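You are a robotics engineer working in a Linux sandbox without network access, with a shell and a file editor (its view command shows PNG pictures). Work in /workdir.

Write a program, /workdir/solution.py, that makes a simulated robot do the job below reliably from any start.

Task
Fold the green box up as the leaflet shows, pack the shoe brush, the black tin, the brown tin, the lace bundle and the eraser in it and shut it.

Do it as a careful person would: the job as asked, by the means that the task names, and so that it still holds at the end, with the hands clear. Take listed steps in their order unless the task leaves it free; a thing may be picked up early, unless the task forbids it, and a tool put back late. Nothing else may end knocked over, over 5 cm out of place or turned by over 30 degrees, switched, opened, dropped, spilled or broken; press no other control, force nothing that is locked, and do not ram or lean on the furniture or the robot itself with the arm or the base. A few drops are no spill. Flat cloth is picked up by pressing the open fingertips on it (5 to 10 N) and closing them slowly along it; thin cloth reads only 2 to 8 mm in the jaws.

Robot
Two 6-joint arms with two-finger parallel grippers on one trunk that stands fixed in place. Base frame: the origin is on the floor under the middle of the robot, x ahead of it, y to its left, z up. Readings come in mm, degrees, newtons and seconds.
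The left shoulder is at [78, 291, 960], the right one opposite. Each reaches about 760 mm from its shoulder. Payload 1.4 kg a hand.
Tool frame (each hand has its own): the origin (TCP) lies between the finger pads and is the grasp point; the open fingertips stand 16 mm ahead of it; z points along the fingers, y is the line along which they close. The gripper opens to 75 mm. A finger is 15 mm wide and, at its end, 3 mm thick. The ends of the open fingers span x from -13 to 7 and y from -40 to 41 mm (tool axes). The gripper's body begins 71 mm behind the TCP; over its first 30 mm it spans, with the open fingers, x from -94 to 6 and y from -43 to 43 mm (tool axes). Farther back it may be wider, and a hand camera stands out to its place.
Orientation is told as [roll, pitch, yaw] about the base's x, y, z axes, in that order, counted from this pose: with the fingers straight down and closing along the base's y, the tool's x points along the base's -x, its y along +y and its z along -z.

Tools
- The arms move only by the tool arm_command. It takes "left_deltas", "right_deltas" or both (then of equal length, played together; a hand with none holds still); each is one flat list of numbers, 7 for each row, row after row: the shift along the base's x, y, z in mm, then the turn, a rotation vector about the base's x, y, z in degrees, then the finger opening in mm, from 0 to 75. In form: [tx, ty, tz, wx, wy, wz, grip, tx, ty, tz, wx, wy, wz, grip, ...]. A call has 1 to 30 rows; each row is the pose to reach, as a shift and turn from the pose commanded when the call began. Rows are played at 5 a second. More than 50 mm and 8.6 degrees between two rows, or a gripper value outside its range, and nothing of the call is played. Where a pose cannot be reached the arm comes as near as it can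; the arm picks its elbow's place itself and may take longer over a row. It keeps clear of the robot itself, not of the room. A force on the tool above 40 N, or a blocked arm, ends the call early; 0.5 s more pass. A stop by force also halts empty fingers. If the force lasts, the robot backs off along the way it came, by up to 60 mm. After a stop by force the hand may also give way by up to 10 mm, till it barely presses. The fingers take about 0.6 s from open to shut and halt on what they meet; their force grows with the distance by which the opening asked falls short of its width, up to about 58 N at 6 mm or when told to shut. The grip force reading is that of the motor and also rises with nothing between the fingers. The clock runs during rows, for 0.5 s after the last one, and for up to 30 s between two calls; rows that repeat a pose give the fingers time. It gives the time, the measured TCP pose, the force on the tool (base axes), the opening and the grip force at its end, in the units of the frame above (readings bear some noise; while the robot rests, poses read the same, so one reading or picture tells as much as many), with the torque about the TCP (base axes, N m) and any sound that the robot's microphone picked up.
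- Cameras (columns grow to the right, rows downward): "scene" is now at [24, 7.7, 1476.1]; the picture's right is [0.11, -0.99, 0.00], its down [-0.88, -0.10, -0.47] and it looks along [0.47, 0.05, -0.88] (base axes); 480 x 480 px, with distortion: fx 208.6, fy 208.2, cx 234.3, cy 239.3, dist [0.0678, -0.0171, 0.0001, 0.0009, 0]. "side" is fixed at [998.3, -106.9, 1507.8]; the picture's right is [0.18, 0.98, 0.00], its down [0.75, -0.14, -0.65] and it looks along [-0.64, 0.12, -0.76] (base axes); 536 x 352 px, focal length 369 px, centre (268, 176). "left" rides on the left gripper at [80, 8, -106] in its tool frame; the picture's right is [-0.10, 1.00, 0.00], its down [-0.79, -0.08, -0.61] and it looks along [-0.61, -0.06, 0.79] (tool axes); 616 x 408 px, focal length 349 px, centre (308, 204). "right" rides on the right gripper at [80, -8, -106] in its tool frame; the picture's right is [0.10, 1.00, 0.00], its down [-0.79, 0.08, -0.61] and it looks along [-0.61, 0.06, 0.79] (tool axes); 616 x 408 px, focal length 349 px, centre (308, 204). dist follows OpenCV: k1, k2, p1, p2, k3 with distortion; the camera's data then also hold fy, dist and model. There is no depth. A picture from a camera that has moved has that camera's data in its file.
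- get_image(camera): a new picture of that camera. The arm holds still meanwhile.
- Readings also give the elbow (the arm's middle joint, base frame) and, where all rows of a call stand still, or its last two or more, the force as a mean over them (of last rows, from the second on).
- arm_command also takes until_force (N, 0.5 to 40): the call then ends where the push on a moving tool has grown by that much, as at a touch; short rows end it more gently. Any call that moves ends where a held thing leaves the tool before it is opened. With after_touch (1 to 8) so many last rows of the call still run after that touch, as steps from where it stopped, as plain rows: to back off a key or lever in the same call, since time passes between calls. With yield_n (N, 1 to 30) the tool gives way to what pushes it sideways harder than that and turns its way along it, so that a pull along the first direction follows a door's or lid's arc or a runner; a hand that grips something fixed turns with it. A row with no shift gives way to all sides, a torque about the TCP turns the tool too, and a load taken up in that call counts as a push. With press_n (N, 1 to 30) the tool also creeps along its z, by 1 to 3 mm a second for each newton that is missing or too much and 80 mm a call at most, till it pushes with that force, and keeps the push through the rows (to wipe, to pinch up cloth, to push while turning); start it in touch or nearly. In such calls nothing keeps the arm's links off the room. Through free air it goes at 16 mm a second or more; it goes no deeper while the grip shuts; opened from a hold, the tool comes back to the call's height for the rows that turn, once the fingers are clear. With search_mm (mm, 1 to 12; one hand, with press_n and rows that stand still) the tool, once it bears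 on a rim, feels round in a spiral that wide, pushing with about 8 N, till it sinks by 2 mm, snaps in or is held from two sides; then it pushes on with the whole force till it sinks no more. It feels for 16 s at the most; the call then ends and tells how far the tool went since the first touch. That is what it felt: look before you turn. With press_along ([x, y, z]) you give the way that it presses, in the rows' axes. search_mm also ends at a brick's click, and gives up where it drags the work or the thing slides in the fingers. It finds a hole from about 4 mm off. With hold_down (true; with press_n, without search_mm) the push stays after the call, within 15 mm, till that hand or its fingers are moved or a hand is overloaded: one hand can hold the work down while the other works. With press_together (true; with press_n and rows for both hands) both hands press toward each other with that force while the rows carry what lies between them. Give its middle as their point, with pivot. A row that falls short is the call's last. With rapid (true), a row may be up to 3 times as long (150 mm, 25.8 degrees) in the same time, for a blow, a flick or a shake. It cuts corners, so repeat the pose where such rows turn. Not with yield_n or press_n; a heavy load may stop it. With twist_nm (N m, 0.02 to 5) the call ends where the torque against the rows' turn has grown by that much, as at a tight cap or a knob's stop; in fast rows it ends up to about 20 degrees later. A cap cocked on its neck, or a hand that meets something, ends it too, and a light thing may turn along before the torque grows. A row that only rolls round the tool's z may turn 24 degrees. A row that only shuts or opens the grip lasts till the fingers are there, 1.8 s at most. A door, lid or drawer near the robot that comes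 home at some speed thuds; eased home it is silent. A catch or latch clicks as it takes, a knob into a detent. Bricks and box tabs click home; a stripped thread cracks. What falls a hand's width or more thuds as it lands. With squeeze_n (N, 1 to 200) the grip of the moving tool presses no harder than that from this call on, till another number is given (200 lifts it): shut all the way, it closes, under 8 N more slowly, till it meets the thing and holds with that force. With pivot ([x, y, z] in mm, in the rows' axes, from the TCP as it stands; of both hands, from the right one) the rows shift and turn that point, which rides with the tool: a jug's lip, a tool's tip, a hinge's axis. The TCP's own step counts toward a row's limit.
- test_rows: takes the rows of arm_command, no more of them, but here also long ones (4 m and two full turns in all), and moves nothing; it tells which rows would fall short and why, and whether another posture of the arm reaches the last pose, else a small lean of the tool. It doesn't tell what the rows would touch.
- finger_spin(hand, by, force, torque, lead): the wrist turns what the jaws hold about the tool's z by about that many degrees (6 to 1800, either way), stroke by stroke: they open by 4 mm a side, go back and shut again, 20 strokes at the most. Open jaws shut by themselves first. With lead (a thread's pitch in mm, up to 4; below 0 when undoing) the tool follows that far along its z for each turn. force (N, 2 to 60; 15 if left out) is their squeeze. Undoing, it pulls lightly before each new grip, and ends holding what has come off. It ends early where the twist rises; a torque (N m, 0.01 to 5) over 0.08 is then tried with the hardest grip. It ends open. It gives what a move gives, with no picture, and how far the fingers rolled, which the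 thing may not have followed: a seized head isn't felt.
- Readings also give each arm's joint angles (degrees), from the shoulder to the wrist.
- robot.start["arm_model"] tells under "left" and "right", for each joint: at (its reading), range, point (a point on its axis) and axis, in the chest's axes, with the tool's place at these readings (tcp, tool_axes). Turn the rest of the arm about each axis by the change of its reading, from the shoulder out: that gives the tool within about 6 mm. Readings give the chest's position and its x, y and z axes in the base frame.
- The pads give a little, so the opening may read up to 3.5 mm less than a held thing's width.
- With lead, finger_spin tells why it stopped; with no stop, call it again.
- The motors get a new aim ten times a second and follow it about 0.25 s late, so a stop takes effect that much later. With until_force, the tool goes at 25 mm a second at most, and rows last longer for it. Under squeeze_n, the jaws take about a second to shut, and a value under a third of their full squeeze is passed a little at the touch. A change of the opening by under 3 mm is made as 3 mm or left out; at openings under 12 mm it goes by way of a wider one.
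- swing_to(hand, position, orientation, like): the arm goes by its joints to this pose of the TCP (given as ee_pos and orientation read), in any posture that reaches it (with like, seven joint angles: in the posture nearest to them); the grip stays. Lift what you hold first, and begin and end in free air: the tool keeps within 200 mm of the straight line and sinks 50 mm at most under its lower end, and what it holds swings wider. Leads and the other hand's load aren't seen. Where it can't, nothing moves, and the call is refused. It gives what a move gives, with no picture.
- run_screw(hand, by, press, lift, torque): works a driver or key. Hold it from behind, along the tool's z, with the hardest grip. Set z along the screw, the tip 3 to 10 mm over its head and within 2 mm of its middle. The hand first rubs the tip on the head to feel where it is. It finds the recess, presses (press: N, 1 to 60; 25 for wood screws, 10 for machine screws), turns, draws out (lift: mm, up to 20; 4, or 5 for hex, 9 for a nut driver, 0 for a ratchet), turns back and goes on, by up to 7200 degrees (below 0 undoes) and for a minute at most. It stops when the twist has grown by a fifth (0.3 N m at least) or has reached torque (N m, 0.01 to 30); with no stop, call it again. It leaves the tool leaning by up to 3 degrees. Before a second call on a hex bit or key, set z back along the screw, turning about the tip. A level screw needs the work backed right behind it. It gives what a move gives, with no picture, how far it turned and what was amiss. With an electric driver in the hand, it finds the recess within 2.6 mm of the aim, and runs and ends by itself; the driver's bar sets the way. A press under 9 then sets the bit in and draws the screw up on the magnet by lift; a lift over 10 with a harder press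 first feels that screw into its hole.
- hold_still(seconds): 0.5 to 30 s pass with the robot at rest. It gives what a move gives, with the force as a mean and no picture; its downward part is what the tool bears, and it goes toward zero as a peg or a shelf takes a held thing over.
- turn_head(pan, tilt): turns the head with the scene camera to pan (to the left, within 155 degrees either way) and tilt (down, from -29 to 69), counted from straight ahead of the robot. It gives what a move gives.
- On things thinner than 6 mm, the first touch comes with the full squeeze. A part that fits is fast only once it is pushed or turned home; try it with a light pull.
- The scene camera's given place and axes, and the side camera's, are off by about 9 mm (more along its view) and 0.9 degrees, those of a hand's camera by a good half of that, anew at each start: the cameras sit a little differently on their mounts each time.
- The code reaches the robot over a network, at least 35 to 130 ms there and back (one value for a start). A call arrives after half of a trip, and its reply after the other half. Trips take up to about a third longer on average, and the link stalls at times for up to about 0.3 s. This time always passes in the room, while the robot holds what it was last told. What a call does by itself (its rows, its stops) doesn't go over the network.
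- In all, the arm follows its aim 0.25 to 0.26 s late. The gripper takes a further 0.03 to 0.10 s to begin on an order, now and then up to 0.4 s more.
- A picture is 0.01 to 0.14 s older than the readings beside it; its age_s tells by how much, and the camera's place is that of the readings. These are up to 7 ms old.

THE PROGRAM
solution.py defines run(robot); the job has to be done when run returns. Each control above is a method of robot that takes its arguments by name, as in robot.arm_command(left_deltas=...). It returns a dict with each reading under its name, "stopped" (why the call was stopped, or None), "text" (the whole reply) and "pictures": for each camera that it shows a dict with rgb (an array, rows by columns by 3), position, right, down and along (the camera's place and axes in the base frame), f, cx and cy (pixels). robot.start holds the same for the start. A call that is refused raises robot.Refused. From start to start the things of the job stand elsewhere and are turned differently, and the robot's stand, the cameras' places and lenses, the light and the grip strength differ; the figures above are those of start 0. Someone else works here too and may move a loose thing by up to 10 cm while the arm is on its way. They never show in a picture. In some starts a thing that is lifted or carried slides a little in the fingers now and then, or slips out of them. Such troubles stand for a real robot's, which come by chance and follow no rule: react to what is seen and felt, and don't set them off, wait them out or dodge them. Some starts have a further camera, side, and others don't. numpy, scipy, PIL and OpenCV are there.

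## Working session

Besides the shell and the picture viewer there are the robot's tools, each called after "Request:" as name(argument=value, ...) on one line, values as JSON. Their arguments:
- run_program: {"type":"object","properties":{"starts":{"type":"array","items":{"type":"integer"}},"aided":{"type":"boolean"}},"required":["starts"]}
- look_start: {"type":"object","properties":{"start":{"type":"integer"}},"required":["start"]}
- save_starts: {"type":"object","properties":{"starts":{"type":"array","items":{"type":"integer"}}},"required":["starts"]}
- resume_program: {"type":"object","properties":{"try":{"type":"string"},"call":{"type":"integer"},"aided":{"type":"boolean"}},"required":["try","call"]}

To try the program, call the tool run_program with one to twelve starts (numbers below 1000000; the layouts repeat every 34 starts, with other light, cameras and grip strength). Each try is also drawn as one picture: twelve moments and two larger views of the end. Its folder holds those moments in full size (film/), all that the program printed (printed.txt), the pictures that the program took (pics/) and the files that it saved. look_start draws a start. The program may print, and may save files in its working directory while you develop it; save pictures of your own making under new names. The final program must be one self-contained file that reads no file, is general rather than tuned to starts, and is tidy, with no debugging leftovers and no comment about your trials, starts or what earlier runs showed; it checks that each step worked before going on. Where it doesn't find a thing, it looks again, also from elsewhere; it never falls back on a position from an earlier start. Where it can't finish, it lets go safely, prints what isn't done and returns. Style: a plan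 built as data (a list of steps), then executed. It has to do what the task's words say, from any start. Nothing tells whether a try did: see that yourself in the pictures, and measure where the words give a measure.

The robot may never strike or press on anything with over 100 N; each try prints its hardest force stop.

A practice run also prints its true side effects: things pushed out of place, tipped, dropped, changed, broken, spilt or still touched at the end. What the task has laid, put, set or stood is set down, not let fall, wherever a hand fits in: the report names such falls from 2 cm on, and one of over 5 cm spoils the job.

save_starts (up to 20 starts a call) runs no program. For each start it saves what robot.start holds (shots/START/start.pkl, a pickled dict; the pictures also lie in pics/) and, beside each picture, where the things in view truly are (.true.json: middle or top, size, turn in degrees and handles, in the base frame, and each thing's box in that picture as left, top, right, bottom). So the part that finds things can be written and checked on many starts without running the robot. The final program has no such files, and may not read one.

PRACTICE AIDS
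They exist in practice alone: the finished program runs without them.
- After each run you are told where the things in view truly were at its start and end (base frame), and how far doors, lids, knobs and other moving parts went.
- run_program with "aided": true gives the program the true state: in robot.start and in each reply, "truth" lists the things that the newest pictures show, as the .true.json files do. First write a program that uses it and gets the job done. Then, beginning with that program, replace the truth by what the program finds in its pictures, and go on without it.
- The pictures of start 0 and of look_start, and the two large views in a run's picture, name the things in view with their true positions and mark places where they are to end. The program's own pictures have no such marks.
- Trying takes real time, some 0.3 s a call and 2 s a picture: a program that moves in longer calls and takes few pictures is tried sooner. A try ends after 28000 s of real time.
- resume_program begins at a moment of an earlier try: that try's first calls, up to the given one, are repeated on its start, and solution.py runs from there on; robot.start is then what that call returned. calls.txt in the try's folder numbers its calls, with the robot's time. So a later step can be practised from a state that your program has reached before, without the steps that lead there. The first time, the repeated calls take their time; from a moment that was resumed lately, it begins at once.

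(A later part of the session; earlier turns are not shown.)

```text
truly, at the start (base frame, mm): green box middle [277.0, 279.0, 741.0], turned 46.0 degrees; shoe brush middle [518.0, -6.0, 760.0], turned -65.0 degrees; green box inside top [276.0, 280.0, 743.0], turned 46.0 degrees; black tin middle [586.0, 74.0, 759.0], turned -65.0 degrees; brown tin middle [623.0, -7.0, 759.0], turned -65.0 degrees; lace bundle middle [411.0, -12.0, 758.0], turned -65.0 degrees; eraser middle [452.0, -101.0, 759.0], turned -65.0 degrees; green box front wall middle [363.0, 197.0, 741.0], turned to -0.0 degrees (shut 90.0, open 0.0); green box wall top middle [384.0, 176.0, 741.0], turned to -0.0 degrees (shut 90.0, open 0.0); green box inner wall middle [405.0, 156.0, 741.0], turned to -0.0 degrees (shut 90.0, open 0.0); green box left front ear middle [274.0, 105.0, 741.0], turned to -0.0 degrees (shut 90.0, open 0.0); green box left side middle [189.0, 186.0, 741.0], turned to 0.0 degrees (shut 90.0, open 0.0); green box right front ear middle [451.0, 289.0, 741.0], turned to -0.0 degrees (shut 90.0, open 0.0); green box right side middle [366.0, 371.0, 741.0], turned to 0.0 degrees (shut 90.0, open 0.0); green box back wall middle [192.0, 360.0, 741.0], turned to -0.0 degrees (shut 90.0, open 0.0); goods board middle [514.0, -8.0, 744.0], turned -65.0 degrees
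truly, at the end (base frame, mm): green box middle [277.0, 279.0, 741.0], turned 46.0 degrees; shoe brush middle [518.0, -6.0, 760.0], turned -65.0 degrees; green box inside top [276.0, 280.0, 743.0], turned 46.0 degrees; black tin middle [586.0, 74.0, 759.0], turned -65.0 degrees; brown tin middle [623.0, -7.0, 759.0], turned -65.0 degrees; lace bundle middle [411.0, -12.0, 758.0], turned -65.0 degrees; eraser middle [452.0, -101.0, 759.0], turned -65.0 degrees; green box right back ear middle [281.0, 452.0, 741.0], turned to 0.0 degrees (shut 90.0, open 0.0); green box right lid wing middle [189.0, 526.0, 741.0], turned to 0.0 degrees (shut 90.0, open 0.0); green box back wall middle [192.0, 360.0, 741.0], turned to -0.0 degrees (shut 90.0, open 0.0); green box lid middle [110.0, 439.0, 741.0], turned to 0.0 degrees (shut 90.0, open 0.0); green box right side middle [366.0, 371.0, 741.0], turned to 0.0 degrees (shut 90.0, open 0.0); yellow right-foot shoe last middle [522.0, -536.0, 1074.0], turned 144.0 degrees; green box lid flap middle [32.0, 514.0, 741.0], turned to 0.0 degrees (shut 90.0, open 0.0); box leaflet middle [504.0, 477.0, 873.0], turned -40.0 degrees; green box left back ear middle [104.0, 268.0, 741.0], turned to 0.0 degrees (shut 90.0, open 0.0)
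truly, parts that move: green box front wall turns from 90 (shut) to 0 (open) degrees: -0 at the start, -0 to -0 on the way, -0 at the end; green box wall top turns from 90 (shut) to 0 (open) degrees: -0 at the start, -0 to -0 on the way, -0 at the end; green box inner wall turns from 90 (shut) to 0 (open) degrees: -0 at the start, -0 to -0 on the way, -0 at the end; green box left front ear turns from 90 (shut) to 0 (open) degrees: -0 at the start, -0 to -0 on the way, -0 at the end; green box left side turns from 90 (shut) to 0 (open) degrees: 0 at the start, 0 to 0 on the way, 0 at the end; green box right front ear turns from 90 (shut) to 0 (open) degrees: -0 at the start, -0 to -0 on the way, -0 at the end; green box right side turns from 90 (shut) to 0 (open) degrees: 0 at the start, 0 to 0 on the way, 0 at the end; green box back wall turns from 90 (shut) to 0 (open) degrees: -0 at the start, -0 to -0 on the way, -0 at the end
stopped at -1: row 1 steps farther than a row can; nothing moved t=64 real=158

start 109: the program ran to its end; ended at 1735 s after 892 calls; force stops 0; side effects: none; picture: runs/084_start109/film.png
truly, at the start (base frame, mm): green box middle [278.0, 148.0, 741.0], turned 39.0 degrees; shoe brush middle [539.0, -106.0, 760.0], turned -53.0 degrees; green box inside top [277.0, 149.0, 743.0], turned 39.0 degrees; black tin middle [587.0, -13.0, 759.0], turned -53.0 degrees; brown tin middle [641.0, -84.0, 759.0], turned -53.0 degrees; lace bundle middle [435.0, -134.0, 758.0], turned -53.0 degrees; eraser middle [494.0, -212.0, 759.0], turned -53.0 degrees; green box front wall middle [352.0, 56.0, 741.0], turned to -0.0 degrees (shut 90.0, open 0.0); green box wall top middle [371.0, 33.0, 741.0], turned to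 -0.0 degrees (shut 90.0, open 0.0); green box inner wall middle [390.0, 10.0, 741.0], turned to -0.0 degrees (shut 90.0, open 0.0); green box right side middle [377.0, 229.0, 741.0], turned to 0.0 degrees (shut 90.0, open 0.0); green box left side middle [178.0, 67.0, 741.0], turned to 0.0 degrees (shut 90.0, open 0.0); green box right front ear middle [451.0, 138.0, 741.0], turned to -0.0 degrees (shut 90.0, open 0.0); green box left front ear middle [253.0, -24.0, 741.0], turned to -0.0 degrees (shut 90.0, open 0.0); green box back wall middle [203.0, 240.0, 741.0], turned to -0.0 degrees (shut 90.0, open 0.0); goods board middle [535.0, -109.0, 744.0], turned -53.0 degrees
truly, at the end (base frame, mm): green box middle [355.0, 118.0, 741.0], turned 10.0 degrees; shoe brush middle [342.0, 80.0, 754.0], turned 10.0 degrees; green box inside top [354.0, 120.0, 743.0], turned 10.0 degrees; black tin middle [295.0, 137.0, 753.0], turned -62.0 degrees; brown tin middle [361.0, 152.0, 753.0], turned -72.0 degrees; lace bundle middle [414.0, 170.0, 752.0], turned -80.0 degrees; eraser middle [423.0, 98.0, 753.0], turned 11.0 degrees; yellow duster middle [264.0, 631.0, 756.0], its own corners [[302.0, 736.0, 741.0], [363.0, 638.0, 741.0], [342.0, 566.0, 771.0], [182.0, 555.0, 741.0]], 36% lying open; box leaflet middle [502.0, 356.0, 873.0], turned -50.0 degrees; green box left back ear middle [268.0, 193.0, 768.0], turned to 89.9 degrees (shut 90.0, open 0.0); yellow right-foot shoe last middle [522.0, -607.0, 1074.0], turned 144.0 degrees; green box back wall middle [339.0, 210.0, 768.0], turned to 87.6 degrees (shut 90.0, open 0.0); yellow left-foot shoe last middle [430.0, -698.0, 1074.0], turned 141.0 degrees; red flannel middle [80.0, 725.0, 758.0], its own corners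 [[3.0, 722.0, 741.0], [101.0, 668.0, 741.0], [208.0, 746.0, 741.0], [40.0, 842.0, 741.0]], 35% lying open; green box right back ear middle [411.0, 218.0, 768.0], turned to 89.5 degrees (shut 90.0, open 0.0); green box lid middle [353.0, 125.0, 796.0], turned to 91.7 degrees (shut 90.0, open 0.0)
truly, parts that move: green box front wall turns from 90 (shut) to 0 (open) degrees: -0 at the start, -1.8 to 90.5 on the way, 89.5 at the end; green box wall top turns from 90 (shut) to 0 (open) degrees: -0 at the start, -0 to 98.4 on the way, 85.6 at the end; green box inner wall turns from 90 (shut) to 0 (open) degrees: -0 at the start, -0 to 107.8 on the way, 93.6 at the end; green box right side turns from 90 (shut) to 0 (open) degrees: 0 at the start, 0 to 156.4 on the way, 89.6 at the end; green box left side turns from 90 (shut) to 0 (open) degrees: 0 at the start, 0 to 147.2 on the way, 89.9 at the end; green box right front ear turns from 90 (shut) to 0 (open) degrees: -0 at the start, -60.7 to 145.7 on the way, 89.6 at the end; green box left front ear turns from 90 (shut) to 0 (open) degrees: -0 at the start, -29.2 to 146.5 on the way, 89.6 at the end; green box back wall turns from 90 (shut) to 0 (open) degrees: -0 at the start, -0.5 to 87.6 on the way, 87.6 at the end
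finished t=1735 real=3616

start 122: the program ran to its end; ended at 1730 s after 844 calls; force stops 0; side effects: kit box lid is still touched; picture: runs/084_start122/film.png
truly, at the start (base frame, mm): green box middle [303.0, 166.0, 741.0], turned 43.0 degrees; shoe brush middle [563.0, -101.0, 760.0], turned -37.0 degrees; green box inside top [302.0, 168.0, 743.0], turned 43.0 degrees; black tin middle [585.0, 1.0, 759.0], turned -37.0 degrees; brown tin middle [656.0, -53.0, 759.0], turned -37.0 degrees; lace bundle middle [470.0, -156.0, 758.0], turned -37.0 degrees; eraser middle [548.0, -216.0, 759.0], turned -37.0 degrees; green box left side middle [209.0, 79.0, 741.0], turned to 0.0 degrees (shut 90.0, open 0.0); green box left front ear middle [289.0, -7.0, 741.0], turned to -0.0 degrees (shut 90.0, open 0.0); green box front wall middle [383.0, 80.0, 741.0], turned to -0.0 degrees (shut 90.0, open 0.0); green box wall top middle [404.0, 58.0, 741.0], turned to -0.0 degrees (shut 90.0, open 0.0); green box left back ear middle [129.0, 165.0, 741.0], turned to 0.0 degrees (shut 90.0, open 0.0); green box inner wall middle [424.0, 36.0, 741.0], turned to -0.0 degrees (shut 90.0, open 0.0); green box back wall middle [222.0, 253.0, 741.0], turned to -0.0 degrees (shut 90.0, open 0.0); green box right side middle [397.0, 254.0, 741.0], turned to 0.0 degrees (shut 90.0, open 0.0); green box right front ear middle [477.0, 168.0, 741.0], turned to -0.0 degrees (shut 90.0, open 0.0)
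truly, at the end (base frame, mm): green box middle [339.0, 171.0, 741.0], turned 17.0 degrees; shoe brush middle [373.0, 145.0, 754.0], turned 17.0 degrees; green box inside top [338.0, 173.0, 743.0], turned 17.0 degrees; black tin middle [383.0, 216.0, 753.0], turned -67.0 degrees; brown tin middle [322.0, 201.0, 753.0], turned -59.0 degrees; lace bundle middle [264.0, 190.0, 752.0], turned -73.0 degrees; eraser middle [287.0, 115.0, 753.0], turned 16.0 degrees; green box wall top middle [365.0, 86.0, 795.0], turned to 83.5 degrees (shut 90.0, open 0.0); green box inner wall middle [363.0, 90.0, 769.0], turned to 95.6 degrees (shut 90.0, open 0.0); green box lid flap middle [363.0, 93.0, 766.0], turned to 88.6 degrees (shut 90.0, open 0.0); green box lid middle [337.0, 175.0, 791.0], turned to 91.8 degrees (shut 90.0, open 0.0); green box front wall middle [366.0, 83.0, 768.0], turned to 89.5 degrees (shut 90.0, open 0.0); green box left front ear middle [295.0, 65.0, 768.0], turned to 89.6 degrees (shut 90.0, open 0.0); green box right front ear middle [434.0, 108.0, 768.0], turned to 89.6 degrees (shut 90.0, open 0.0); green box left side middle [241.0, 141.0, 768.0], turned to 89.6 degrees (shut 90.0, open 0.0); green box right lid wing middle [429.0, 201.0, 770.0], turned to 93.5 degrees (shut 90.0, open 0.0)
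truly, parts that move: green box left side turns from 90 (shut) to 0 (open) degrees: 0 at the start, 0 to 148.1 on the way, 89.6 at the end; green box left front ear turns from 90 (shut) to 0 (open) degrees: -0 at the start, -33.3 to 145.6 on the way, 89.6 at the end; green box front wall turns from 90 (shut) to 0 (open) degrees: -0 at the start, -0 to 90.7 on the way, 89.5 at the end; green box wall top turns from 90 (shut) to 0 (open) degrees: -0 at the start, -0.2 to 98.6 on the way, 83.5 at the end; green box left back ear turns from 90 (shut) to 0 (open) degrees: 0 at the start, -15.4 to 149 on the way, 88 at the end; green box inner wall turns from 90 (shut) to 0 (open) degrees: -0 at the start, -0.2 to 109.2 on the way, 95.6 at the end; green box back wall turns from 90 (shut) to 0 (open) degrees: -0 at the start, -1.9 to 78.5 on the way, 30.5 at the end; green box right side turns from 90 (shut) to 0 (open) degrees: 0 at the start, 0 to 155.6 on the way, 89.9 at the end
crash at 20 t=1730 real=4515

start 126: the program ran to its end; ended at 1692 s after 769 calls; force stops 0; side effects: none; picture: runs/084_start126/film.png
truly, at the start (base frame, mm): green box middle [308.0, 225.0, 741.0], turned 40.0 degrees; shoe brush middle [538.0, 10.0, 760.0], turned 130.0 degrees; green box inside top [307.0, 226.0, 743.0], turned 40.0 degrees; black tin middle [495.0, -85.0, 759.0], turned 130.0 degrees; brown tin middle [436.0, -17.0, 759.0], turned 130.0 degrees; lace bundle middle [640.0, 44.0, 758.0], turned 130.0 degrees; eraser middle [577.0, 119.0, 759.0], turned 130.0 degrees; green box front wall middle [383.0, 133.0, 741.0], turned to -0.0 degrees (shut 90.0, open 0.0); green box right side middle [407.0, 306.0, 741.0], turned to 0.0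 degrees (shut 90.0, open 0.0); yellow left-foot shoe last middle [430.0, -627.0, 1074.0], turned 141.0 degrees; green box wall top middle [402.0, 110.0, 741.0], turned to -0.0 degrees (shut 90.0, open 0.0); green box back wall middle [233.0, 316.0, 741.0], turned to -0.0 degrees (shut 90.0, open 0.0); green box left side middle [209.0, 143.0, 741.0], turned to 0.0 degrees (shut 90.0, open 0.0); yellow right-foot shoe last middle [522.0, -536.0, 1074.0], turned 144.0 degrees; green box right front ear middle [482.0, 216.0, 741.0], turned to -0.0 degrees (shut 90.0, open 0.0); green box inner wall middle [421.0, 88.0, 741.0], turned to -0.0 degrees (shut 90.0, open 0.0)
truly, at the end (base frame, mm): green box middle [323.0, 216.0, 741.0], turned 175.0 degrees; shoe brush middle [538.0, 10.0, 760.0], turned 130.0 degrees; green box inside top [323.0, 215.0, 743.0], turned 175.0 degrees; black tin middle [495.0, -85.0, 759.0], turned 130.0 degrees; brown tin middle [436.0, -17.0, 759.0], turned 130.0 degrees; lace bundle middle [640.0, 44.0, 758.0], turned 130.0 degrees; eraser middle [577.0, 119.0, 759.0], turned 130.0 degrees; green box lid flap middle [305.0, 14.0, 938.0], turned to 75.0 degrees (shut 90.0, open 0.0); green box lid middle [307.0, 40.0, 847.0], turned to 28.3 degrees (shut 90.0, open 0.0); green box wall top middle [331.0, 305.0, 794.0], turned to 92.0 degrees (shut 90.0, open 0.0); green box right lid wing middle [213.0, 65.0, 859.0], turned to 94.0 degrees (shut 90.0, open 0.0); green box right front ear middle [259.0, 311.0, 767.0], turned to 89.6 degrees (shut 90.0, open 0.0); green box left lid wing middle [404.0, 48.0, 859.0], turned to 93.9 degrees (shut 90.0, open 0.0); green box front wall middle [331.0, 308.0, 768.0], turned to 89.5 degrees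 (shut 90.0, open 0.0); green box inner wall middle [330.0, 301.0, 768.0], turned to 87.2 degrees (shut 90.0, open 0.0); green box right side middle [222.0, 225.0, 768.0], turned to 91.3 degrees (shut 90.0, open 0.0)
truly, parts that move: green box front wall turns from 90 (shut) to 0 (open) degrees: -0 at the start, -0 to 90.7 on the way, 89.5 at the end; green box right side turns from 90 (shut) to 0 (open) degrees: 0 at the start, 0 to 155.7 on the way, 91.3 at the end; green box wall top turns from 90 (shut) to 0 (open) degrees: -0 at the start, -0.6 to 98.5 on the way, 92 at the end; green box back wall turns from 90 (shut) to 0 (open) degrees: -0 at the start, -0.9 to 77.2 on the way, 33.1 at the end; green box left side turns from 90 (shut) to 0 (open) degrees: 0 at the start, 0 to 147.1 on the way, 91.4 at the end; green box right front ear turns from 90 (shut) to 0 (open) degrees: -0 at the start, -59.1 to 145.5 on the way, 89.6 at the end; green box inner wall turns from 90 (shut) to 0 (open) degrees: -0 at the start, -0.6 to 111.7 on the way, 87.2 at the end; green box right lid wing turns from 90 (shut) to 0 (open) degrees: 0 at the start, 0 to 158.4 on the way, 94 at the end
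crash at 15 t=1692 real=4501

start 128: the program ran to its end; ended at 1637 s after 827 calls; force stops 0; side effects: none; picture: runs/084_start128/film.png
truly, at the start (base frame, mm): green box middle [324.0, 155.0, 741.0], turned 67.0 degrees; shoe brush middle [550.0, -111.0, 760.0], turned 133.0 degrees; green box inside top [323.0, 156.0, 743.0], turned 67.0 degrees; black tin middle [512.0, -209.0, 759.0], turned 133.0 degrees; brown tin middle [450.0, -143.0, 759.0], turned 133.0 degrees; lace bundle middle [650.0, -71.0, 758.0], turned 133.0 degrees; eraser middle [582.0, 0.0, 759.0], turned 133.0 degrees; green box front wall middle [433.0, 109.0, 741.0], turned to -0.0 degrees (shut 90.0, open 0.0); green box right side middle [375.0, 273.0, 741.0], turned to 0.0 degrees (shut 90.0, open 0.0); green box wall top middle [461.0, 97.0, 741.0], turned to -0.0 degrees (shut 90.0, open 0.0); green box right front ear middle [483.0, 227.0, 741.0], turned to -0.0 degrees (shut 90.0, open 0.0); green box back wall middle [216.0, 202.0, 741.0], turned to -0.0 degrees (shut 90.0, open 0.0); green box left side middle [274.0, 38.0, 741.0], turned to 0.0 degrees (shut 90.0, open 0.0); green box left front ear middle [382.0, -8.0, 741.0], turned to -0.0 degrees (shut 90.0, open 0.0); green box inner wall middle [488.0, 86.0, 741.0], turned to -0.0 degrees (shut 90.0, open 0.0); green box right back ear middle [267.0, 319.0, 741.0], turned to 0.0 degrees (shut 90.0, open 0.0)
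truly, at the end (base frame, mm): green box middle [455.0, 88.0, 741.0], turned 43.0 degrees; shoe brush middle [550.0, -111.0, 760.0], turned 133.0 degrees; green box inside top [454.0, 89.0, 743.0], turned 43.0 degrees; black tin middle [512.0, -209.0, 759.0], turned 133.0 degrees; brown tin middle [450.0, -143.0, 759.0], turned 133.0 degrees; lace bundle middle [650.0, -71.0, 758.0], turned 133.0 degrees; eraser middle [582.0, 0.0, 759.0], turned 133.0 degrees; green box left side middle [380.0, 19.0, 768.0], turned to 88.7 degrees (shut 90.0, open 0.0); green box left back ear middle [340.0, 105.0, 769.0], turned to 85.4 degrees (shut 90.0, open 0.0); green box left lid wing middle [264.0, 121.0, 865.0], turned to 1.0 degrees (shut 90.0, open 0.0); green box inner wall middle [513.0, 26.0, 770.0], turned to 99.4 degrees (shut 90.0, open 0.0); green box left front ear middle [462.0, -26.0, 769.0], turned to 89.6 degrees (shut 90.0, open 0.0); green box wall top middle [515.0, 23.0, 795.0], turned to 79.7 degrees (shut 90.0, open 0.0); green box front wall middle [518.0, 21.0, 768.0], turned to 89.6 degrees (shut 90.0, open 0.0); green box back wall middle [380.0, 169.0, 760.0], turned to 43.9 degrees (shut 90.0, open 0.0); green box lid flap middle [328.0, 226.0, 964.0], turned to -9.7 degrees (shut 90.0, open 0.0)
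truly, parts that move: green box front wall turns from 90 (shut) to 0 (open) degrees: -0 at the start, -0 to 90.9 on the way, 89.6 at the end; green box right side turns from 90 (shut) to 0 (open) degrees: 0 at the start, 0 to 153.4 on the way, 90.2 at the end; green box wall top turns from 90 (shut) to 0 (open) degrees: -0 at the start, -0 to 89.4 on the way, 79.7 at the end; green box right front ear turns from 90 (shut) to 0 (open) degrees: -0 at the start, -53.3 to 146.5 on the way, 89.6 at the end; green box back wall turns from 90 (shut) to 0 (open) degrees: -0 at the start, -0.5 to 62.6 on the way, 43.9 at the end; green box left side turns from 90 (shut) to 0 (open) degrees: 0 at the start, 0 to 146.9 on the way, 88.7 at the end; green box left front ear turns from 90 (shut) to 0 (open) degrees: -0 at the start, -27.9 to 149.8 on the way, 89.6 at the end; green box inner wall turns from 90 (shut) to 0 (open) degrees: -0 at the start, -0 to 122.3 on the way, 99.4 at the end
crash at 13 t=1637 real=4501

start 102: the program ran to its end; ended at 1717 s after 845 calls; force stops 0; side effects: kit box lid is still touched; kit box left side is still touched; picture: runs/084_start102/film.png
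truly, at the start (base frame, mm): green box middle [334.0, 229.0, 741.0], turned 37.0 degrees; shoe brush middle [620.0, -55.0, 760.0], turned -33.0 degrees; green box inside top [333.0, 230.0, 743.0], turned 37.0 degrees; black tin middle [635.0, 49.0, 759.0], turned -33.0 degrees; brown tin middle [710.0, -1.0, 759.0], turned -33.0 degrees; lace bundle middle [532.0, -117.0, 758.0], turned -33.0 degrees; eraser middle [614.0, -171.0, 759.0], turned -33.0 degrees; green box front wall middle [406.0, 135.0, 741.0], turned to -0.0 degrees (shut 90.0, open 0.0); green box wall top middle [424.0, 111.0, 741.0], turned to -0.0 degrees (shut 90.0, open 0.0); green box left side middle [232.0, 151.0, 741.0], turned to 0.0 degrees (shut 90.0, open 0.0); green box left front ear middle [304.0, 58.0, 741.0], turned to -0.0 degrees (shut 90.0, open 0.0); green box inner wall middle [442.0, 88.0, 741.0], turned to -0.0 degrees (shut 90.0, open 0.0); green box right side middle [436.0, 307.0, 741.0], turned to 0.0 degrees (shut 90.0, open 0.0); green box back wall middle [262.0, 323.0, 741.0], turned to -0.0 degrees (shut 90.0, open 0.0); green box right front ear middle [507.0, 213.0, 741.0], turned to -0.0 degrees (shut 90.0, open 0.0); green box left back ear middle [161.0, 244.0, 741.0], turned to 0.0 degrees (shut 90.0, open 0.0)
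truly, at the end (base frame, mm): green box middle [406.0, 116.0, 741.0], turned 126.0 degrees; shoe brush middle [451.0, 115.0, 754.0], turned -56.0 degrees; green box inside top [405.0, 115.0, 743.0], turned 126.0 degrees; black tin middle [408.0, 61.0, 753.0], turned -69.0 degrees; brown tin middle [369.0, 101.0, 753.0], turned 48.0 degrees; lace bundle middle [333.0, 146.0, 752.0], turned 35.0 degrees; eraser middle [400.0, 184.0, 753.0], turned 124.0 degrees; green box lid flap middle [432.0, 134.0, 917.0], turned to 75.4 degrees (shut 90.0, open 0.0); green box left side middle [465.0, 34.0, 768.0], turned to 91.4 degrees (shut 90.0, open 0.0); green box left front ear middle [520.0, 109.0, 767.0], turned to 89.6 degrees (shut 90.0, open 0.0); green box left lid wing middle [441.0, 23.0, 849.0], turned to 93.8 degrees (shut 90.0, open 0.0); green box right lid wing middle [329.0, 178.0, 849.0], turned to 93.3 degrees (shut 90.0, open 0.0); green box lid middle [370.0, 90.0, 860.0], turned to 49.1 degrees (shut 90.0, open 0.0); green box wall top middle [478.0, 168.0, 795.0], turned to 89.6 degrees (shut 90.0, open 0.0); green box inner wall middle [475.0, 165.0, 768.0], turned to 89.6 degrees (shut 90.0, open 0.0); green box front wall middle [481.0, 169.0, 768.0], turned to 89.5 degrees (shut 90.0, open 0.0)
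truly, parts that move: green box front wall turns from 90 (shut) to 0 (open) degrees: -0 at the start, -0 to 90.5 on the way, 89.5 at the end; green box wall top turns from 90 (shut) to 0 (open) degrees: -0 at the start, -0.1 to 98.5 on the way, 89.6 at the end; green box left side turns from 90 (shut) to 0 (open) degrees: 0 at the start, 0 to 146.7 on the way, 91.4 at the end; green box left front ear turns from 90 (shut) to 0 (open) degrees: -0 at the start, -27.9 to 145.6 on the way, 89.6 at the end; green box inner wall turns from 90 (shut) to 0 (open) degrees: -0 at the start, -0 to 109.9 on the way, 89.6 at the end; green box right side turns from 90 (shut) to 0 (open) degrees: 0 at the start, 0 to 155.6 on the way, 90.9 at the end; green box back wall turns from 90 (shut) to 0 (open) degrees: -0 at the start, -1.2 to 75.8 on the way, 33 at the end; green box right front ear turns from 90 (shut) to 0 (open) degrees: -0 at the start, -59.1 to 146.2 on the way, 89.6 at the end
crash at 20 t=1717 real=4519

start 129: the program ran to its end; ended at 439 s after 224 calls; force stops 0; side effects: none; picture: runs/084_start129/film.png
truly, at the start (base frame, mm): green box middle [357.0, 279.0, 741.0], turned 64.0 degrees; shoe brush middle [596.0, 60.0, 760.0], turned -39.0 degrees; green box inside top [355.0, 280.0, 743.0], turned 64.0 degrees; black tin middle [621.0, 162.0, 759.0], turned -39.0 degrees; brown tin middle [691.0, 105.0, 759.0], turned -39.0 degrees; lace bundle middle [502.0, 8.0, 758.0], turned -39.0 degrees; eraser middle [578.0, -54.0, 759.0], turned -39.0 degrees; green box back wall middle [250.0, 331.0, 741.0], turned to -0.0 degrees (shut 90.0, open 0.0); yellow left-foot shoe last middle [501.0, -557.0, 1074.0], turned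 141.0 degrees; green box right side middle [413.0, 394.0, 741.0], turned to 0.0 degrees (shut 90.0, open 0.0); green box front wall middle [463.0, 227.0, 741.0], turned to -0.0 degrees (shut 90.0, open 0.0); green box left side middle [301.0, 164.0, 741.0], turned to 0.0 degrees (shut 90.0, open 0.0); green box right back ear middle [307.0, 445.0, 741.0], turned to 0.0 degrees (shut 90.0, open 0.0); green box left back ear middle [195.0, 215.0, 741.0], turned to 0.0 degrees (shut 90.0, open 0.0); green box wall top middle [490.0, 214.0, 741.0], turned to -0.0 degrees (shut 90.0, open 0.0); green box right front ear middle [518.0, 343.0, 741.0], turned to -0.0 degrees (shut 90.0, open 0.0)
truly, at the end (base frame, mm): green box middle [362.0, 291.0, 741.0], turned 65.0 degrees; shoe brush middle [596.0, 60.0, 760.0], turned -39.0 degrees; green box inside top [360.0, 292.0, 743.0], turned 65.0 degrees; black tin middle [621.0, 162.0, 759.0], turned -39.0 degrees; brown tin middle [691.0, 105.0, 759.0], turned -39.0 degrees; lace bundle middle [502.0, 8.0, 758.0], turned -39.0 degrees; eraser middle [578.0, -54.0, 759.0], turned -39.0 degrees; green box right lid wing middle [200.0, 498.0, 742.0], turned to 0.1 degrees (shut 90.0, open 0.0); green box right back ear middle [310.0, 457.0, 746.0], turned to 0.0 degrees (shut 90.0, open 0.0); green box lid middle [153.0, 390.0, 741.0], turned to -0.0 degrees (shut 90.0, open 0.0); green box back wall middle [255.0, 342.0, 741.0], turned to 0.0 degrees (shut 90.0, open 0.0); yellow left-foot shoe last middle [501.0, -557.0, 1074.0], turned 141.0 degrees; green box right side middle [417.0, 407.0, 746.0], turned to 10.6 degrees (shut 90.0, open 0.0); green box left lid wing middle [99.0, 285.0, 742.0], turned to 0.0 degrees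 (shut 90.0, open 0.0); green box left back ear middle [201.0, 226.0, 742.0], turned to 0.1 degrees (shut 90.0, open 0.0); green box left side middle [307.0, 175.0, 742.0], turned to 0.1 degrees (shut 90.0, open 0.0)
truly, parts that move: green box back wall turns from 90 (shut) to 0 (open) degrees: -0 at the start, -0 to -0 on the way, 0 at the end; green box right side turns from 90 (shut) to 0 (open) degrees: 0 at the start, 0 to 29.4 on the way, 10.6 at the end; green box front wall turns from 90 (shut) to 0 (open) degrees: -0 at the start, -0 to 0.1 on the way, 0 at the end; green box left side turns from 90 (shut) to 0 (open) degrees: 0 at the start, 0 to 0.1 on the way, 0.1 at the end; green box right back ear turns from 90 (shut) to 0 (open) degrees: 0 at the start, 0 to 0 on the way, 0 at the end; green box left back ear turns from 90 (shut) to 0 (open) degrees: 0 at the start, 0 to 0.1 on the way, 0.1 at the end; green box wall top turns from 90 (shut) to 0 (open) degrees: -0 at the start, -0 to -0 on the way, -0 at the end; green box right front ear turns from 90 (shut) to 0 (open) degrees: -0 at the start, -0 to -0 on the way, 0 at the end
stopped at 1: could not raise the right side t=438 real=1035

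start 115: the program ran to its end; ended at 1702 s after 839 calls; force stops 0; side effects: none; picture: runs/084_start115/film.png
truly, at the start (base frame, mm): green box middle [299.0, 150.0, 741.0], turned 67.0 degrees; shoe brush middle [566.0, -87.0, 760.0], turned -35.0 degrees; green box inside top [297.0, 151.0, 743.0], turned 67.0 degrees; black tin middle [584.0, 17.0, 759.0], turned -35.0 degrees; brown tin middle [658.0, -35.0, 759.0], turned -35.0 degrees; lace bundle middle [476.0, -145.0, 758.0], turned -35.0 degrees; eraser middle [556.0, -202.0, 759.0], turned -35.0 degrees; green box left side middle [249.0, 32.0, 741.0], turned to 0.0 degrees (shut 90.0, open 0.0); green box left back ear middle [141.0, 78.0, 741.0], turned to 0.0 degrees (shut 90.0, open 0.0); green box back wall middle [190.0, 196.0, 741.0], turned to -0.0 degrees (shut 90.0, open 0.0); green box left front ear middle [357.0, -13.0, 741.0], turned to -0.0 degrees (shut 90.0, open 0.0); green box front wall middle [408.0, 104.0, 741.0], turned to -0.0 degrees (shut 90.0, open 0.0); green box wall top middle [435.0, 93.0, 741.0], turned to -0.0 degrees (shut 90.0, open 0.0); green box right side middle [348.0, 268.0, 741.0], turned to 0.0 degrees (shut 90.0, open 0.0); green box inner wall middle [462.0, 81.0, 741.0], turned to -0.0 degrees (shut 90.0, open 0.0); green box right back ear middle [240.0, 314.0, 741.0], turned to 0.0 degrees (shut 90.0, open 0.0)
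truly, at the end (base frame, mm): green box middle [361.0, 148.0, 741.0], turned 16.0 degrees; shoe brush middle [395.0, 125.0, 754.0], turned 15.0 degrees; green box inside top [360.0, 149.0, 743.0], turned 16.0 degrees; black tin middle [404.0, 199.0, 753.0], turned -21.0 degrees; brown tin middle [349.0, 184.0, 753.0], turned -58.0 degrees; lace bundle middle [289.0, 165.0, 752.0], turned -75.0 degrees; eraser middle [308.0, 95.0, 753.0], turned -166.0 degrees; yellow duster middle [335.0, 631.0, 756.0], its own corners [[373.0, 736.0, 741.0], [434.0, 638.0, 741.0], [413.0, 566.0, 771.0], [253.0, 555.0, 741.0]], 36% lying open; green box back wall middle [336.0, 237.0, 768.0], turned to 87.6 degrees (shut 90.0, open 0.0); green box left back ear middle [268.0, 214.0, 768.0], turned to 89.5 degrees (shut 90.0, open 0.0); green box right back ear middle [406.0, 252.0, 767.0], turned to 89.5 degrees (shut 90.0, open 0.0); red flannel middle [151.0, 725.0, 758.0], its own corners [[74.0, 722.0, 741.0], [172.0, 668.0, 741.0], [278.0, 746.0, 741.0], [111.0, 842.0, 741.0]], 35% lying open; box leaflet middle [544.0, 382.0, 873.0], turned -46.0 degrees; green box lid middle [359.0, 155.0, 794.0], turned to 92.4 degrees (shut 90.0, open 0.0); green box left lid wing middle [267.0, 126.0, 774.0], turned to 93.0 degrees (shut 90.0, open 0.0); green box left side middle [263.0, 121.0, 768.0], turned to 89.6 degrees (shut 90.0, open 0.0)
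truly, parts that move: green box left side turns from 90 (shut) to 0 (open) degrees: 0 at the start, 0 to 148.3 on the way, 89.6 at the end; green box left back ear turns from 90 (shut) to 0 (open) degrees: 0 at the start, -16.1 to 147.2 on the way, 89.5 at the end; green box back wall turns from 90 (shut) to 0 (open) degrees: -0 at the start, -0.5 to 87.6 on the way, 87.6 at the end; green box left front ear turns from 90 (shut) to 0 (open) degrees: -0 at the start, -34.1 to 145.4 on the way, 89.6 at the end; green box front wall turns from 90 (shut) to 0 (open) degrees: -0 at the start, -0 to 90.5 on the way, 89.5 at the end; green box wall top turns from 90 (shut) to 0 (open) degrees: -0 at the start, -0.5 to 98.4 on the way, 88.6 at the end; green box right side turns from 90 (shut) to 0 (open) degrees: 0 at the start, 0 to 147.7 on the way, 91.4 at the end; green box inner wall turns from 90 (shut) to 0 (open) degrees: -0 at the start, -0.6 to 106.1 on the way, 90.6 at the end
finished t=1702 real=4434

start 135: the program ran to its end; ended at 2132 s after 966 calls; force stops 0; side effects: kit brush is still touched; picture: runs/084_start135/film.png
truly, at the start (base frame, mm): green box middle [287.0, 140.0, 741.0], turned 52.0 degrees; shoe brush middle [558.0, -111.0, 760.0], turned -40.0 degrees; green box inside top [286.0, 141.0, 743.0], turned 52.0 degrees; black tin middle [584.0, -9.0, 759.0], turned -40.0 degrees; brown tin middle [653.0, -67.0, 759.0], turned -40.0 degrees; lace bundle middle [463.0, -162.0, 758.0], turned -40.0 degrees; eraser middle [538.0, -225.0, 759.0], turned -40.0 degrees; green box front wall middle [380.0, 68.0, 741.0], turned to -0.0 degrees (shut 90.0, open 0.0); green box wall top middle [404.0, 49.0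, 741.0], turned to -0.0 degrees (shut 90.0, open 0.0); green box left side middle [208.0, 39.0, 741.0], turned to 0.0 degrees (shut 90.0, open 0.0); green box right side middle [366.0, 241.0, 741.0], turned to 0.0 degrees (shut 90.0, open 0.0); green box left front ear middle [301.0, -33.0, 741.0], turned to -0.0 degrees (shut 90.0, open 0.0); green box inner wall middle [427.0, 31.0, 741.0], turned to -0.0 degrees (shut 90.0, open 0.0); green box back wall middle [194.0, 213.0, 741.0], turned to -0.0 degrees (shut 90.0, open 0.0); green box right front ear middle [458.0, 169.0, 741.0], turned to -0.0 degrees (shut 90.0, open 0.0); green box left back ear middle [116.0, 112.0, 741.0], turned to 0.0 degrees (shut 90.0, open 0.0)
truly, at the end (base frame, mm): green box middle [317.0, 187.0, 741.0], turned -147.0 degrees; shoe brush middle [512.0, -141.0, 846.0], turned -45.0 degrees; green box inside top [318.0, 185.0, 743.0], turned -147.0 degrees; black tin middle [585.0, -10.0, 759.0], turned -40.0 degrees; brown tin middle [654.0, -67.0, 759.0], turned -40.0 degrees; lace bundle middle [465.0, -163.0, 758.0], turned -40.0 degrees; eraser middle [540.0, -226.0, 759.0], turned -40.0 degrees; goods board middle [556.0, -116.0, 744.0], turned -40.0 degrees; green box lid flap middle [464.0, -37.0, 873.0], turned to 77.6 degrees (shut 90.0, open 0.0); green box lid middle [433.0, 10.0, 798.0], turned to 38.2 degrees (shut 90.0, open 0.0); green box right lid wing middle [348.0, -34.0, 816.0], turned to 93.8 degrees (shut 90.0, open 0.0); green box left lid wing middle [507.0, 71.0, 816.0], turned to 95.9 degrees (shut 90.0, open 0.0); box leaflet middle [538.0, 362.0, 873.0], turned -38.0 degrees; green box back wall middle [382.0, 88.0, 742.0], turned to 1.4 degrees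 (shut 90.0, open 0.0); green box left back ear middle [444.0, 140.0, 768.0], turned to 44.9 degrees (shut 90.0, open 0.0); blue sock middle [760.0, 26.0, 743.0], its own corners (two of the hem, then the upper outer ends) [[819.0, -116.0, 745.0], [818.0, 70.0, 744.0], [656.0, 153.0, 745.0], [629.0, 97.0, 748.0]], the middle of its top edge [765.0, 3.0, 743.0], 100% lying open
truly, parts that move: green box front wall turns from 90 (shut) to 0 (open) degrees: -0 at the start, -0 to 90.5 on the way, 89.5 at the end; green box wall top turns from 90 (shut) to 0 (open) degrees: -0 at the start, -0 to 98.4 on the way, 88.9 at the end; green box left side turns from 90 (shut) to 0 (open) degrees: 0 at the start, 0 to 147.7 on the way, 91.4 at the end; green box right side turns from 90 (shut) to 0 (open) degrees: 0 at the start, 0 to 152.7 on the way, 91.3 at the end; green box left front ear turns from 90 (shut) to 0 (open) degrees: -0 at the start, -31.7 to 146.9 on the way, 89.6 at the end; green box inner wall turns from 90 (shut) to 0 (open) degrees: -0 at the start, -0 to 109.2 on the way, 90.3 at the end; green box back wall turns from 90 (shut) to 0 (open) degrees: -0 at the start, -1 to 81.1 on the way, 1.4 at the end; green box right front ear turns from 90 (shut) to 0 (open) degrees: -0 at the start, -50.3 to 146.2 on the way, 89.6 at the end
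crash at 15 t=2132 real=4502
```

```bash
cd /workdir; for n in 118 121 107 109 122 126 128 102 115 135; do echo -n "$n: "; grep -E '^[0-9]+ ' runs/084_start$n/log.txt | sed -E 's/^([0-9]+) .* t=([0-9]+) real=([0-9]+) cpu=([0-9]+).*/\1:\2\/\3\/\4/' | tr '\n' ' '; echo; done; echo; cat runs/084_start108/log.txt; tail -3 runs/084_start108/detail.txt | cut -c1-250; cut -c1-170 runs/084_start129/log.txt
```

```text
118: 0:178/317/12 1:211/398/14 2:258/502/17 3:294/569/18 4:351/681/23 5:432/832/32 6:514/991/46 7:564/1111/49 8:643/1260/55 9:712/1408/60 10:784/1564/70 11:830/1661/83 12:883/1764/87 13:1007/2009/101 14:1058/2114/104 15:1134/2269/111 16:1193/2387/127 17:1240/2471/136 18:1308/2598/139 19:1344/2675/140 20:1391/2770/142 
121: 0:184/326/12 1:217/410/14 2:265/515/17 3:303/587/19 4:359/694/22 5:432/838/31 6:510/994/44 7:559/1108/47 8:633/1254/53 9:697/1395/61 10:777/1546/70 11:858/1717/99 12:908/1813/103 13:1038/2076/116 14:1180/2373/131 15:1258/2528/142 16:1306/2630/145 17:1345/2716/146 18:1404/2843/148 19:1486/3041/167 20:1523/3130/168 
107: 0:174/409/12 1:237/586/20 2:296/744/32 3:358/902/40 4:410/1049/45 5:494/1282/59 6:578/1517/78 7:701/1865/86 8:821/2200/112 9:881/2369/117 10:950/2580/129 11:1126/3136/190 12:1184/3261/198 13:1311/3589/210 14:1462/3931/228 15:1523/4102/239 16:1565/4200/243 17:1604/4288/245 18:1638/4370/246 19:1679/4451/248 
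109: 0:192/353/12 1:227/437/14 2:278/545/19 3:341/669/27 4:392/769/30 5:585/1161/56 6:642/1270/59 7:687/1354/61 8:801/1590/85 9:877/1758/90 10:953/1907/105 11:1005/2013/118 12:1054/2105/122 13:1175/2360/133 14:1320/2672/149 15:1377/2806/153 16:1416/2903/157 17:1452/3000/158 18:1486/3076/160 19:1525/3166/162 20:1562/3249/163 
122: 0:187/444/12 1:223/545/14 2:271/679/17 3:309/764/19 4:399/1004/40 5:489/1237/45 6:542/1392/48 7:640/1653/55 8:770/2003/84 9:865/2271/112 10:948/2498/125 11:998/2675/136 12:1050/2852/140 13:1202/3269/157 14:1334/3590/174 15:1423/3798/186 16:1482/3923/189 17:1537/4031/192 18:1570/4115/193 19:1604/4208/195 20:1643/4299/197 
126: 0:197/474/12 1:232/571/14 2:277/703/18 3:313/782/19 4:383/964/38 5:512/1345/56 6:664/1769/81 7:784/2098/88 8:934/2506/116 9:1040/2885/136 10:1118/3102/151 11:1194/3301/171 12:1246/3421/175 13:1418/3837/196 14:1563/4205/213 15:1642/4405/222 
128: 0:176/424/12 1:209/517/14 2:253/647/17 3:290/736/19 4:340/850/23 5:417/1072/32 6:501/1278/38 7:546/1406/40 8:622/1627/45 9:1333/3752/230 10:1412/3952/242 11:1456/4060/255 12:1508/4204/259 13:1626/4484/272 
102: 0:180/420/12 1:218/525/14 2:270/662/17 3:306/739/19 4:357/869/22 5:435/1093/32 6:515/1313/44 7:562/1457/47 8:634/1674/53 9:739/1974/73 10:825/2212/83 11:874/2349/93 12:1005/2792/114 13:1149/3213/132 14:1290/3556/147 15:1364/3734/157 16:1468/3950/195 17:1504/4044/197 18:1561/4173/198 19:1606/4267/200 20:1656/4377/202 
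115: 0:194/441/12 1:229/542/14 2:278/670/17 3:316/752/19 4:365/887/23 5:458/1130/28 6:512/1288/31 7:638/1631/46 8:752/1950/55 9:818/2147/61 10:895/2368/71 11:950/2546/83 12:1004/2721/87 13:1130/3099/99 14:1260/3422/110 15:1348/3636/121 16:1402/3735/124 17:1443/3828/126 18:1479/3897/128 19:1520/3980/130 20:1585/4158/134 
135: 0:192/353/12 1:225/430/14 2:275/537/17 3:338/663/25 4:389/763/29 5:483/928/34 6:533/1034/37 7:572/1122/40 8:679/1328/49 9:736/1459/53 10:812/1612/63 11:861/1724/75 12:909/1839/90 13:1393/3042/329 14:1592/3486/397 15:1665/3637/405 

stopped at -1: row 1 steps farther than a row can; nothing moved
#29 l lag [-109.3   50.2  103.6] F [0. 0. 0.] dev [  1.5  -1.2 -32.8  52.1   0.3 117.4] g75.1/0 |
#30 l lag [-0.1  0.4  2.4] F [0. 0. 0.] dev [-0.4  0.1 -0.7  0.6  0.5  0. ] g75.1/0 |
#31 r lag [-0.4 -1.   1.1] F [0. 0. 0.] dev [ 0.2 -0.   0.1  0.   0.1 -0.1] g75.1/0 |
  #65 see 0.96 p25 [358. 279.  64.] e [1. 2. 1.] 
  #68 ready [358. 279.  64.] e [1. 2. 1.] 
0 bend the right side off the table #68 t=161 real=379 cpu=11 rows=615
  go l30 [spanning, right, -35, -1, 0] None
  #84 see 0.97 p33 ~1.1 [358. 278.  64.] e [2. 0. 0.] right=10+1 
1 raise the right side #84 t=194 real=471 cpu=13 rows=707
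  go l30 [lifting, right, right, (154.4, -35), 1, 0, 0] (array([-40.,  20.]), 203)
   ! 93 ['stopped in row 9 (right hand): the arm was blocked (hand on something outside); the commanded pose is now the ']
raise the right side: a move was cut short: stopped in row 9 (right hand): the arm was blocked (hand on something outside); the commanded pose is now the measured one
   ! 94 ['stopped in row 6 (right hand): the arm was blocked (hand on something outside); the commanded pose is now the ']
   ! 95 ['stopped in row 6 (right hand): the arm was blocked (hand on something outside); the commanded pose is now the ']
   ! 96 ['stopped in row 6 (right hand): the arm was blocked (hand on something outside); the commanded pose is now the ']
  #104 see 0.97 p39 ~1.1 [360. 281.  64.] e [2. 2. 1.] right=10+1 
  go l27 [lifting, right, right, (154.4, 0), 1, 0, 0] (array([-40., -60.]), 342)
   ! 112 ['stopped in row 7 (right hand): the arm was blocked; the commanded pose is now the measured one']
raise the right side: a move was cut short: stopped in row 7 (right hand): the arm was blocked; the commanded pose is now the measured one
  #120 see 0.97 p45 ~1.0 [360. 282.  64.] e [2. 2. 1.] right=10+1 
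  go l24 [lifting, right, right, (154.4, 35), 1, 0, 0] (array([-40., -20.]), 342)
   ! 128 ['stopped in row 7 (right hand): the arm was blocked; the commanded pose is now the measured one']
raise the right side: a move was cut short: stopped in row 7 (right hand): the arm was blocked; the commanded pose is now the measured one
  #137 see 0.97 p51 ~1.1 [360. 283.  64.] e [2. 1. 1.] right=10+1 
  go l24 [lifting, right, right, (154.4, 70), 1, 12, 0] (array([-40.,  20.]), 197)
   ! 145 ['stopped in row 7 (right hand): the arm was blocked (hand on something outside); the commanded pose is now the ']
raise the right side: a move was cut short: stopped in row 7 (right hand): the arm was blocked (hand on something outside); the commanded pose is now the measured one
  #153 see 0.97 p57 ~1.1 [360. 284.  64.] e [2. 1. 1.] right=10+1 
  go l23 [lifting, right, right, (154.4, 70), 1, 0, 0] (array([-40.,  20.]), 197)
   ! 161 ['stopped in row 7 (right hand): the arm was blocked (hand on something outside); the commanded pose is now the ']
raise the right side: a move was cut short: stopped in row 7 (right hand): the arm was blocked (hand on something outside); the commanded pose is now the measured one
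  #169 see 0.97 p63 ~1.1 [360. 285.  64.] e [3. 1. 1.] right=10+2 
  go l22 [lifting, right, right, (154.4, 35), 1, 0, 20] (array([-40.,  20.]), 197)
   ! 178 ['stopped in row 10 (right hand): the arm was blocked (hand on something outside); the commanded pose is now the']
raise the right side: a move was cut short: stopped in row 10 (right hand): the arm was blocked (hand on something outside); the commanded pose is now the measured one
   ! 179 ['stopped in row 6 (right hand): the arm was blocked (hand on something outside); the commanded pose is now the ']
   ! 180 ['stopped in row 6 (right hand): the arm was blocked (hand on something outside); the commanded pose is now the ']
   ! 181 ['stopped in row 6 (right hand): the arm was blocked (hand on something outside); the commanded pose is now the ']
  #189 see 0.96 p69 ~1.1 [360. 288.  64.] e [2. 1. 1.] right=10+1 
  go l19 [lifting, right, right, (154.4, 0), 1, 12, 0] (array([-40.,  20.]), 203)
   ! 197 ['stopped in row 7 (right hand): the arm was blocked (hand on something outside); the commanded pose is now the ']
raise the right side: a move was cut short: stopped in row 7 (right hand): the arm was blocked (hand on something outside); the commanded pose is now the measured one
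  #205 see 0.97 p75 ~1.1 [361. 289.  65.] e [2. 1. 0.] right=10+2 
  go l19 [lifting, right, right, (154.4, 35), 1, 12, 0] (array([-40.,  60.]), 203)
   ! 213 ['stopped in row 7 (right hand): the arm was blocked (hand on something outside); the commanded pose is now the ']
raise the right side: a move was cut short: stopped in row 7 (right hand): the arm was blocked (hand on something outside); the commanded pose is now the measured one
  #222 see 0.97 p81 ~1.1 [362. 291.  65.] e [2. 2. 0.] right=11+2 
stopped at 1: could not raise the right side
```

```bash
cd /workdir; sed -n 27,34p runs/084_start108/calls.txt | cut -c1-330; ls runs/084_start108 | head -20; sed -n 24,29p runs/084_start108/detail.txt | cut -c1-200; tail -8 runs/084_start108/detail.txt | cut -c1-200; grep -E "^#(8[5-9]|9[0-6]|11[0-3]) " runs/084_start129/detail.txt | cut -c1-250
```

```text
27 52.3 s arm_command
28 58.4 s arm_command
29 59.1 s arm_command
30 62.9 s arm_command
31 63.9 s arm_command
calls.txt
detail.txt
film
film.png
log.txt
pics
printed.txt
rec.pkl
solution.py
stop_23.pkl
stop_25.pkl
#23 l lag [0. 0. 0.] F [0. 0. 0.] dev [0. 0. 0. 0. 0. 0.] g75.1/0 |
#24 l lag [149.1 -50.7 -44.4] F [0. 0. 0.] dev [  2.9  49.4 -36.5  12.5 -10.4 120.3] g75.1/0 |
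#25 l lag [0. 0. 0.] F [0. 0. 0.] dev [0. 0. 0. 0. 0. 0.] g75.1/0 |
#27 l lag [-171.7  -73.    84.5] F [0. 0. 0.] dev [-97.6  12.3 -16.5  35.1  57.4 113.3] g75.1/0 |
#27 l lag [-171.7  -73.    84.5] F [0. 0. 0.] dev [-97.6  12.3 -16.5  35.1  57.4 113.3] g75.1/0 |
#29 l lag [-109.3   50.2  103.6] F [0. 0. 0.] dev [  1.5  -1.2 -32.8  52.1   0.3 117.4] g75.1/0 |
#30 l lag [-0.1  0.4  2.4] F [0. 0. 0.] dev [-0.4  0.1 -0.7  0.6  0.5  0. ] g75.1/0 |
#31 r lag [-0.4 -1.   1.1] F [0. 0. 0.] dev [ 0.2 -0.   0.1  0.   0.1 -0.1] g75.1/0 |
#85 r lag [-0.2 -0.8  0.6] F [0. 0. 0.] dev [ 0.1  0.6 -0.9  0.  -0.4 -0.2] g0.0/39 |
#86 r lag [-4.2 -0.1 -0.8] F [0. 0. 0.] dev [ 0.1 -0.1  0.7 -0.4 -0.1 -0. ] g0.0/40 |
#87 l lag [-1.9  1.9 -0.4] F [0. 0. 0.] dev [-0.3  0.2  0.2 -0.6  0.4 -0.4] g49.7/0 |
#91 r lag [-1.2  0.1 -2.3] F [0. 0. 0.] dev [ 0.2  0.5  0.9 -0.8 -0.2  0.4] g0.0/40 |
#92 r lag [-0.8  0.7 -8.5] F [  0.   0. -15.] dev [0.1 7.5 4.9 6.5 1.1 2. ] g0.0/40 |
#93 l lag [0. 0. 0.] F [0. 0. 0.] dev [0. 0. 0. 0. 0. 0.] g49.7/0 | r lag [0. 0. 0.] F [0. 0. 0.] dev [0. 0. 0. 0. 0. 0.] g0.0/39 |
#94 l lag [0. 0. 0.] F [0. 0. 0.] dev [0. 0. 0. 0. 0. 0.] g67.8/0 | r lag [0. 0. 0.] F [0. 0. 0.] dev [0. 0. 0. 0. 0. 0.] g0.0/40 |
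#95 l lag [0. 0. 0.] F [0. 0. 0.] dev [0. 0. 0. 0. 0. 0.] g67.8/0 | r lag [0. 0. 0.] F [0. 0. 0.] dev [0. 0. 0. 0. 0. 0.] g0.0/40 |
#96 l lag [0. 0. 0.] F [0. 0. 0.] dev [0. 0. 0. 0. 0. 0.] g67.8/0 | r lag [0. 0. 0.] F [0. 0. 0.] dev [0. 0. 0. 0. 0. 0.] g0.0/39 |
#111 r lag [ 1.  -0.3  0.3] F [0. 0. 0.] dev [-0.1  0.9 -0.8  0.4 -0.1 -0.5] g0.0/40 |
#112 r lag [0. 0. 0.] F [0. 0. 0.] dev [0. 0. 0. 0. 0. 0.] g0.0/40 |
#113 r lag [0.4 0.3 0.6] F [0. 0. 0.] dev [-0.   0.1 -0.3  0.1  0.2  0. ] g0.0/41 |
```

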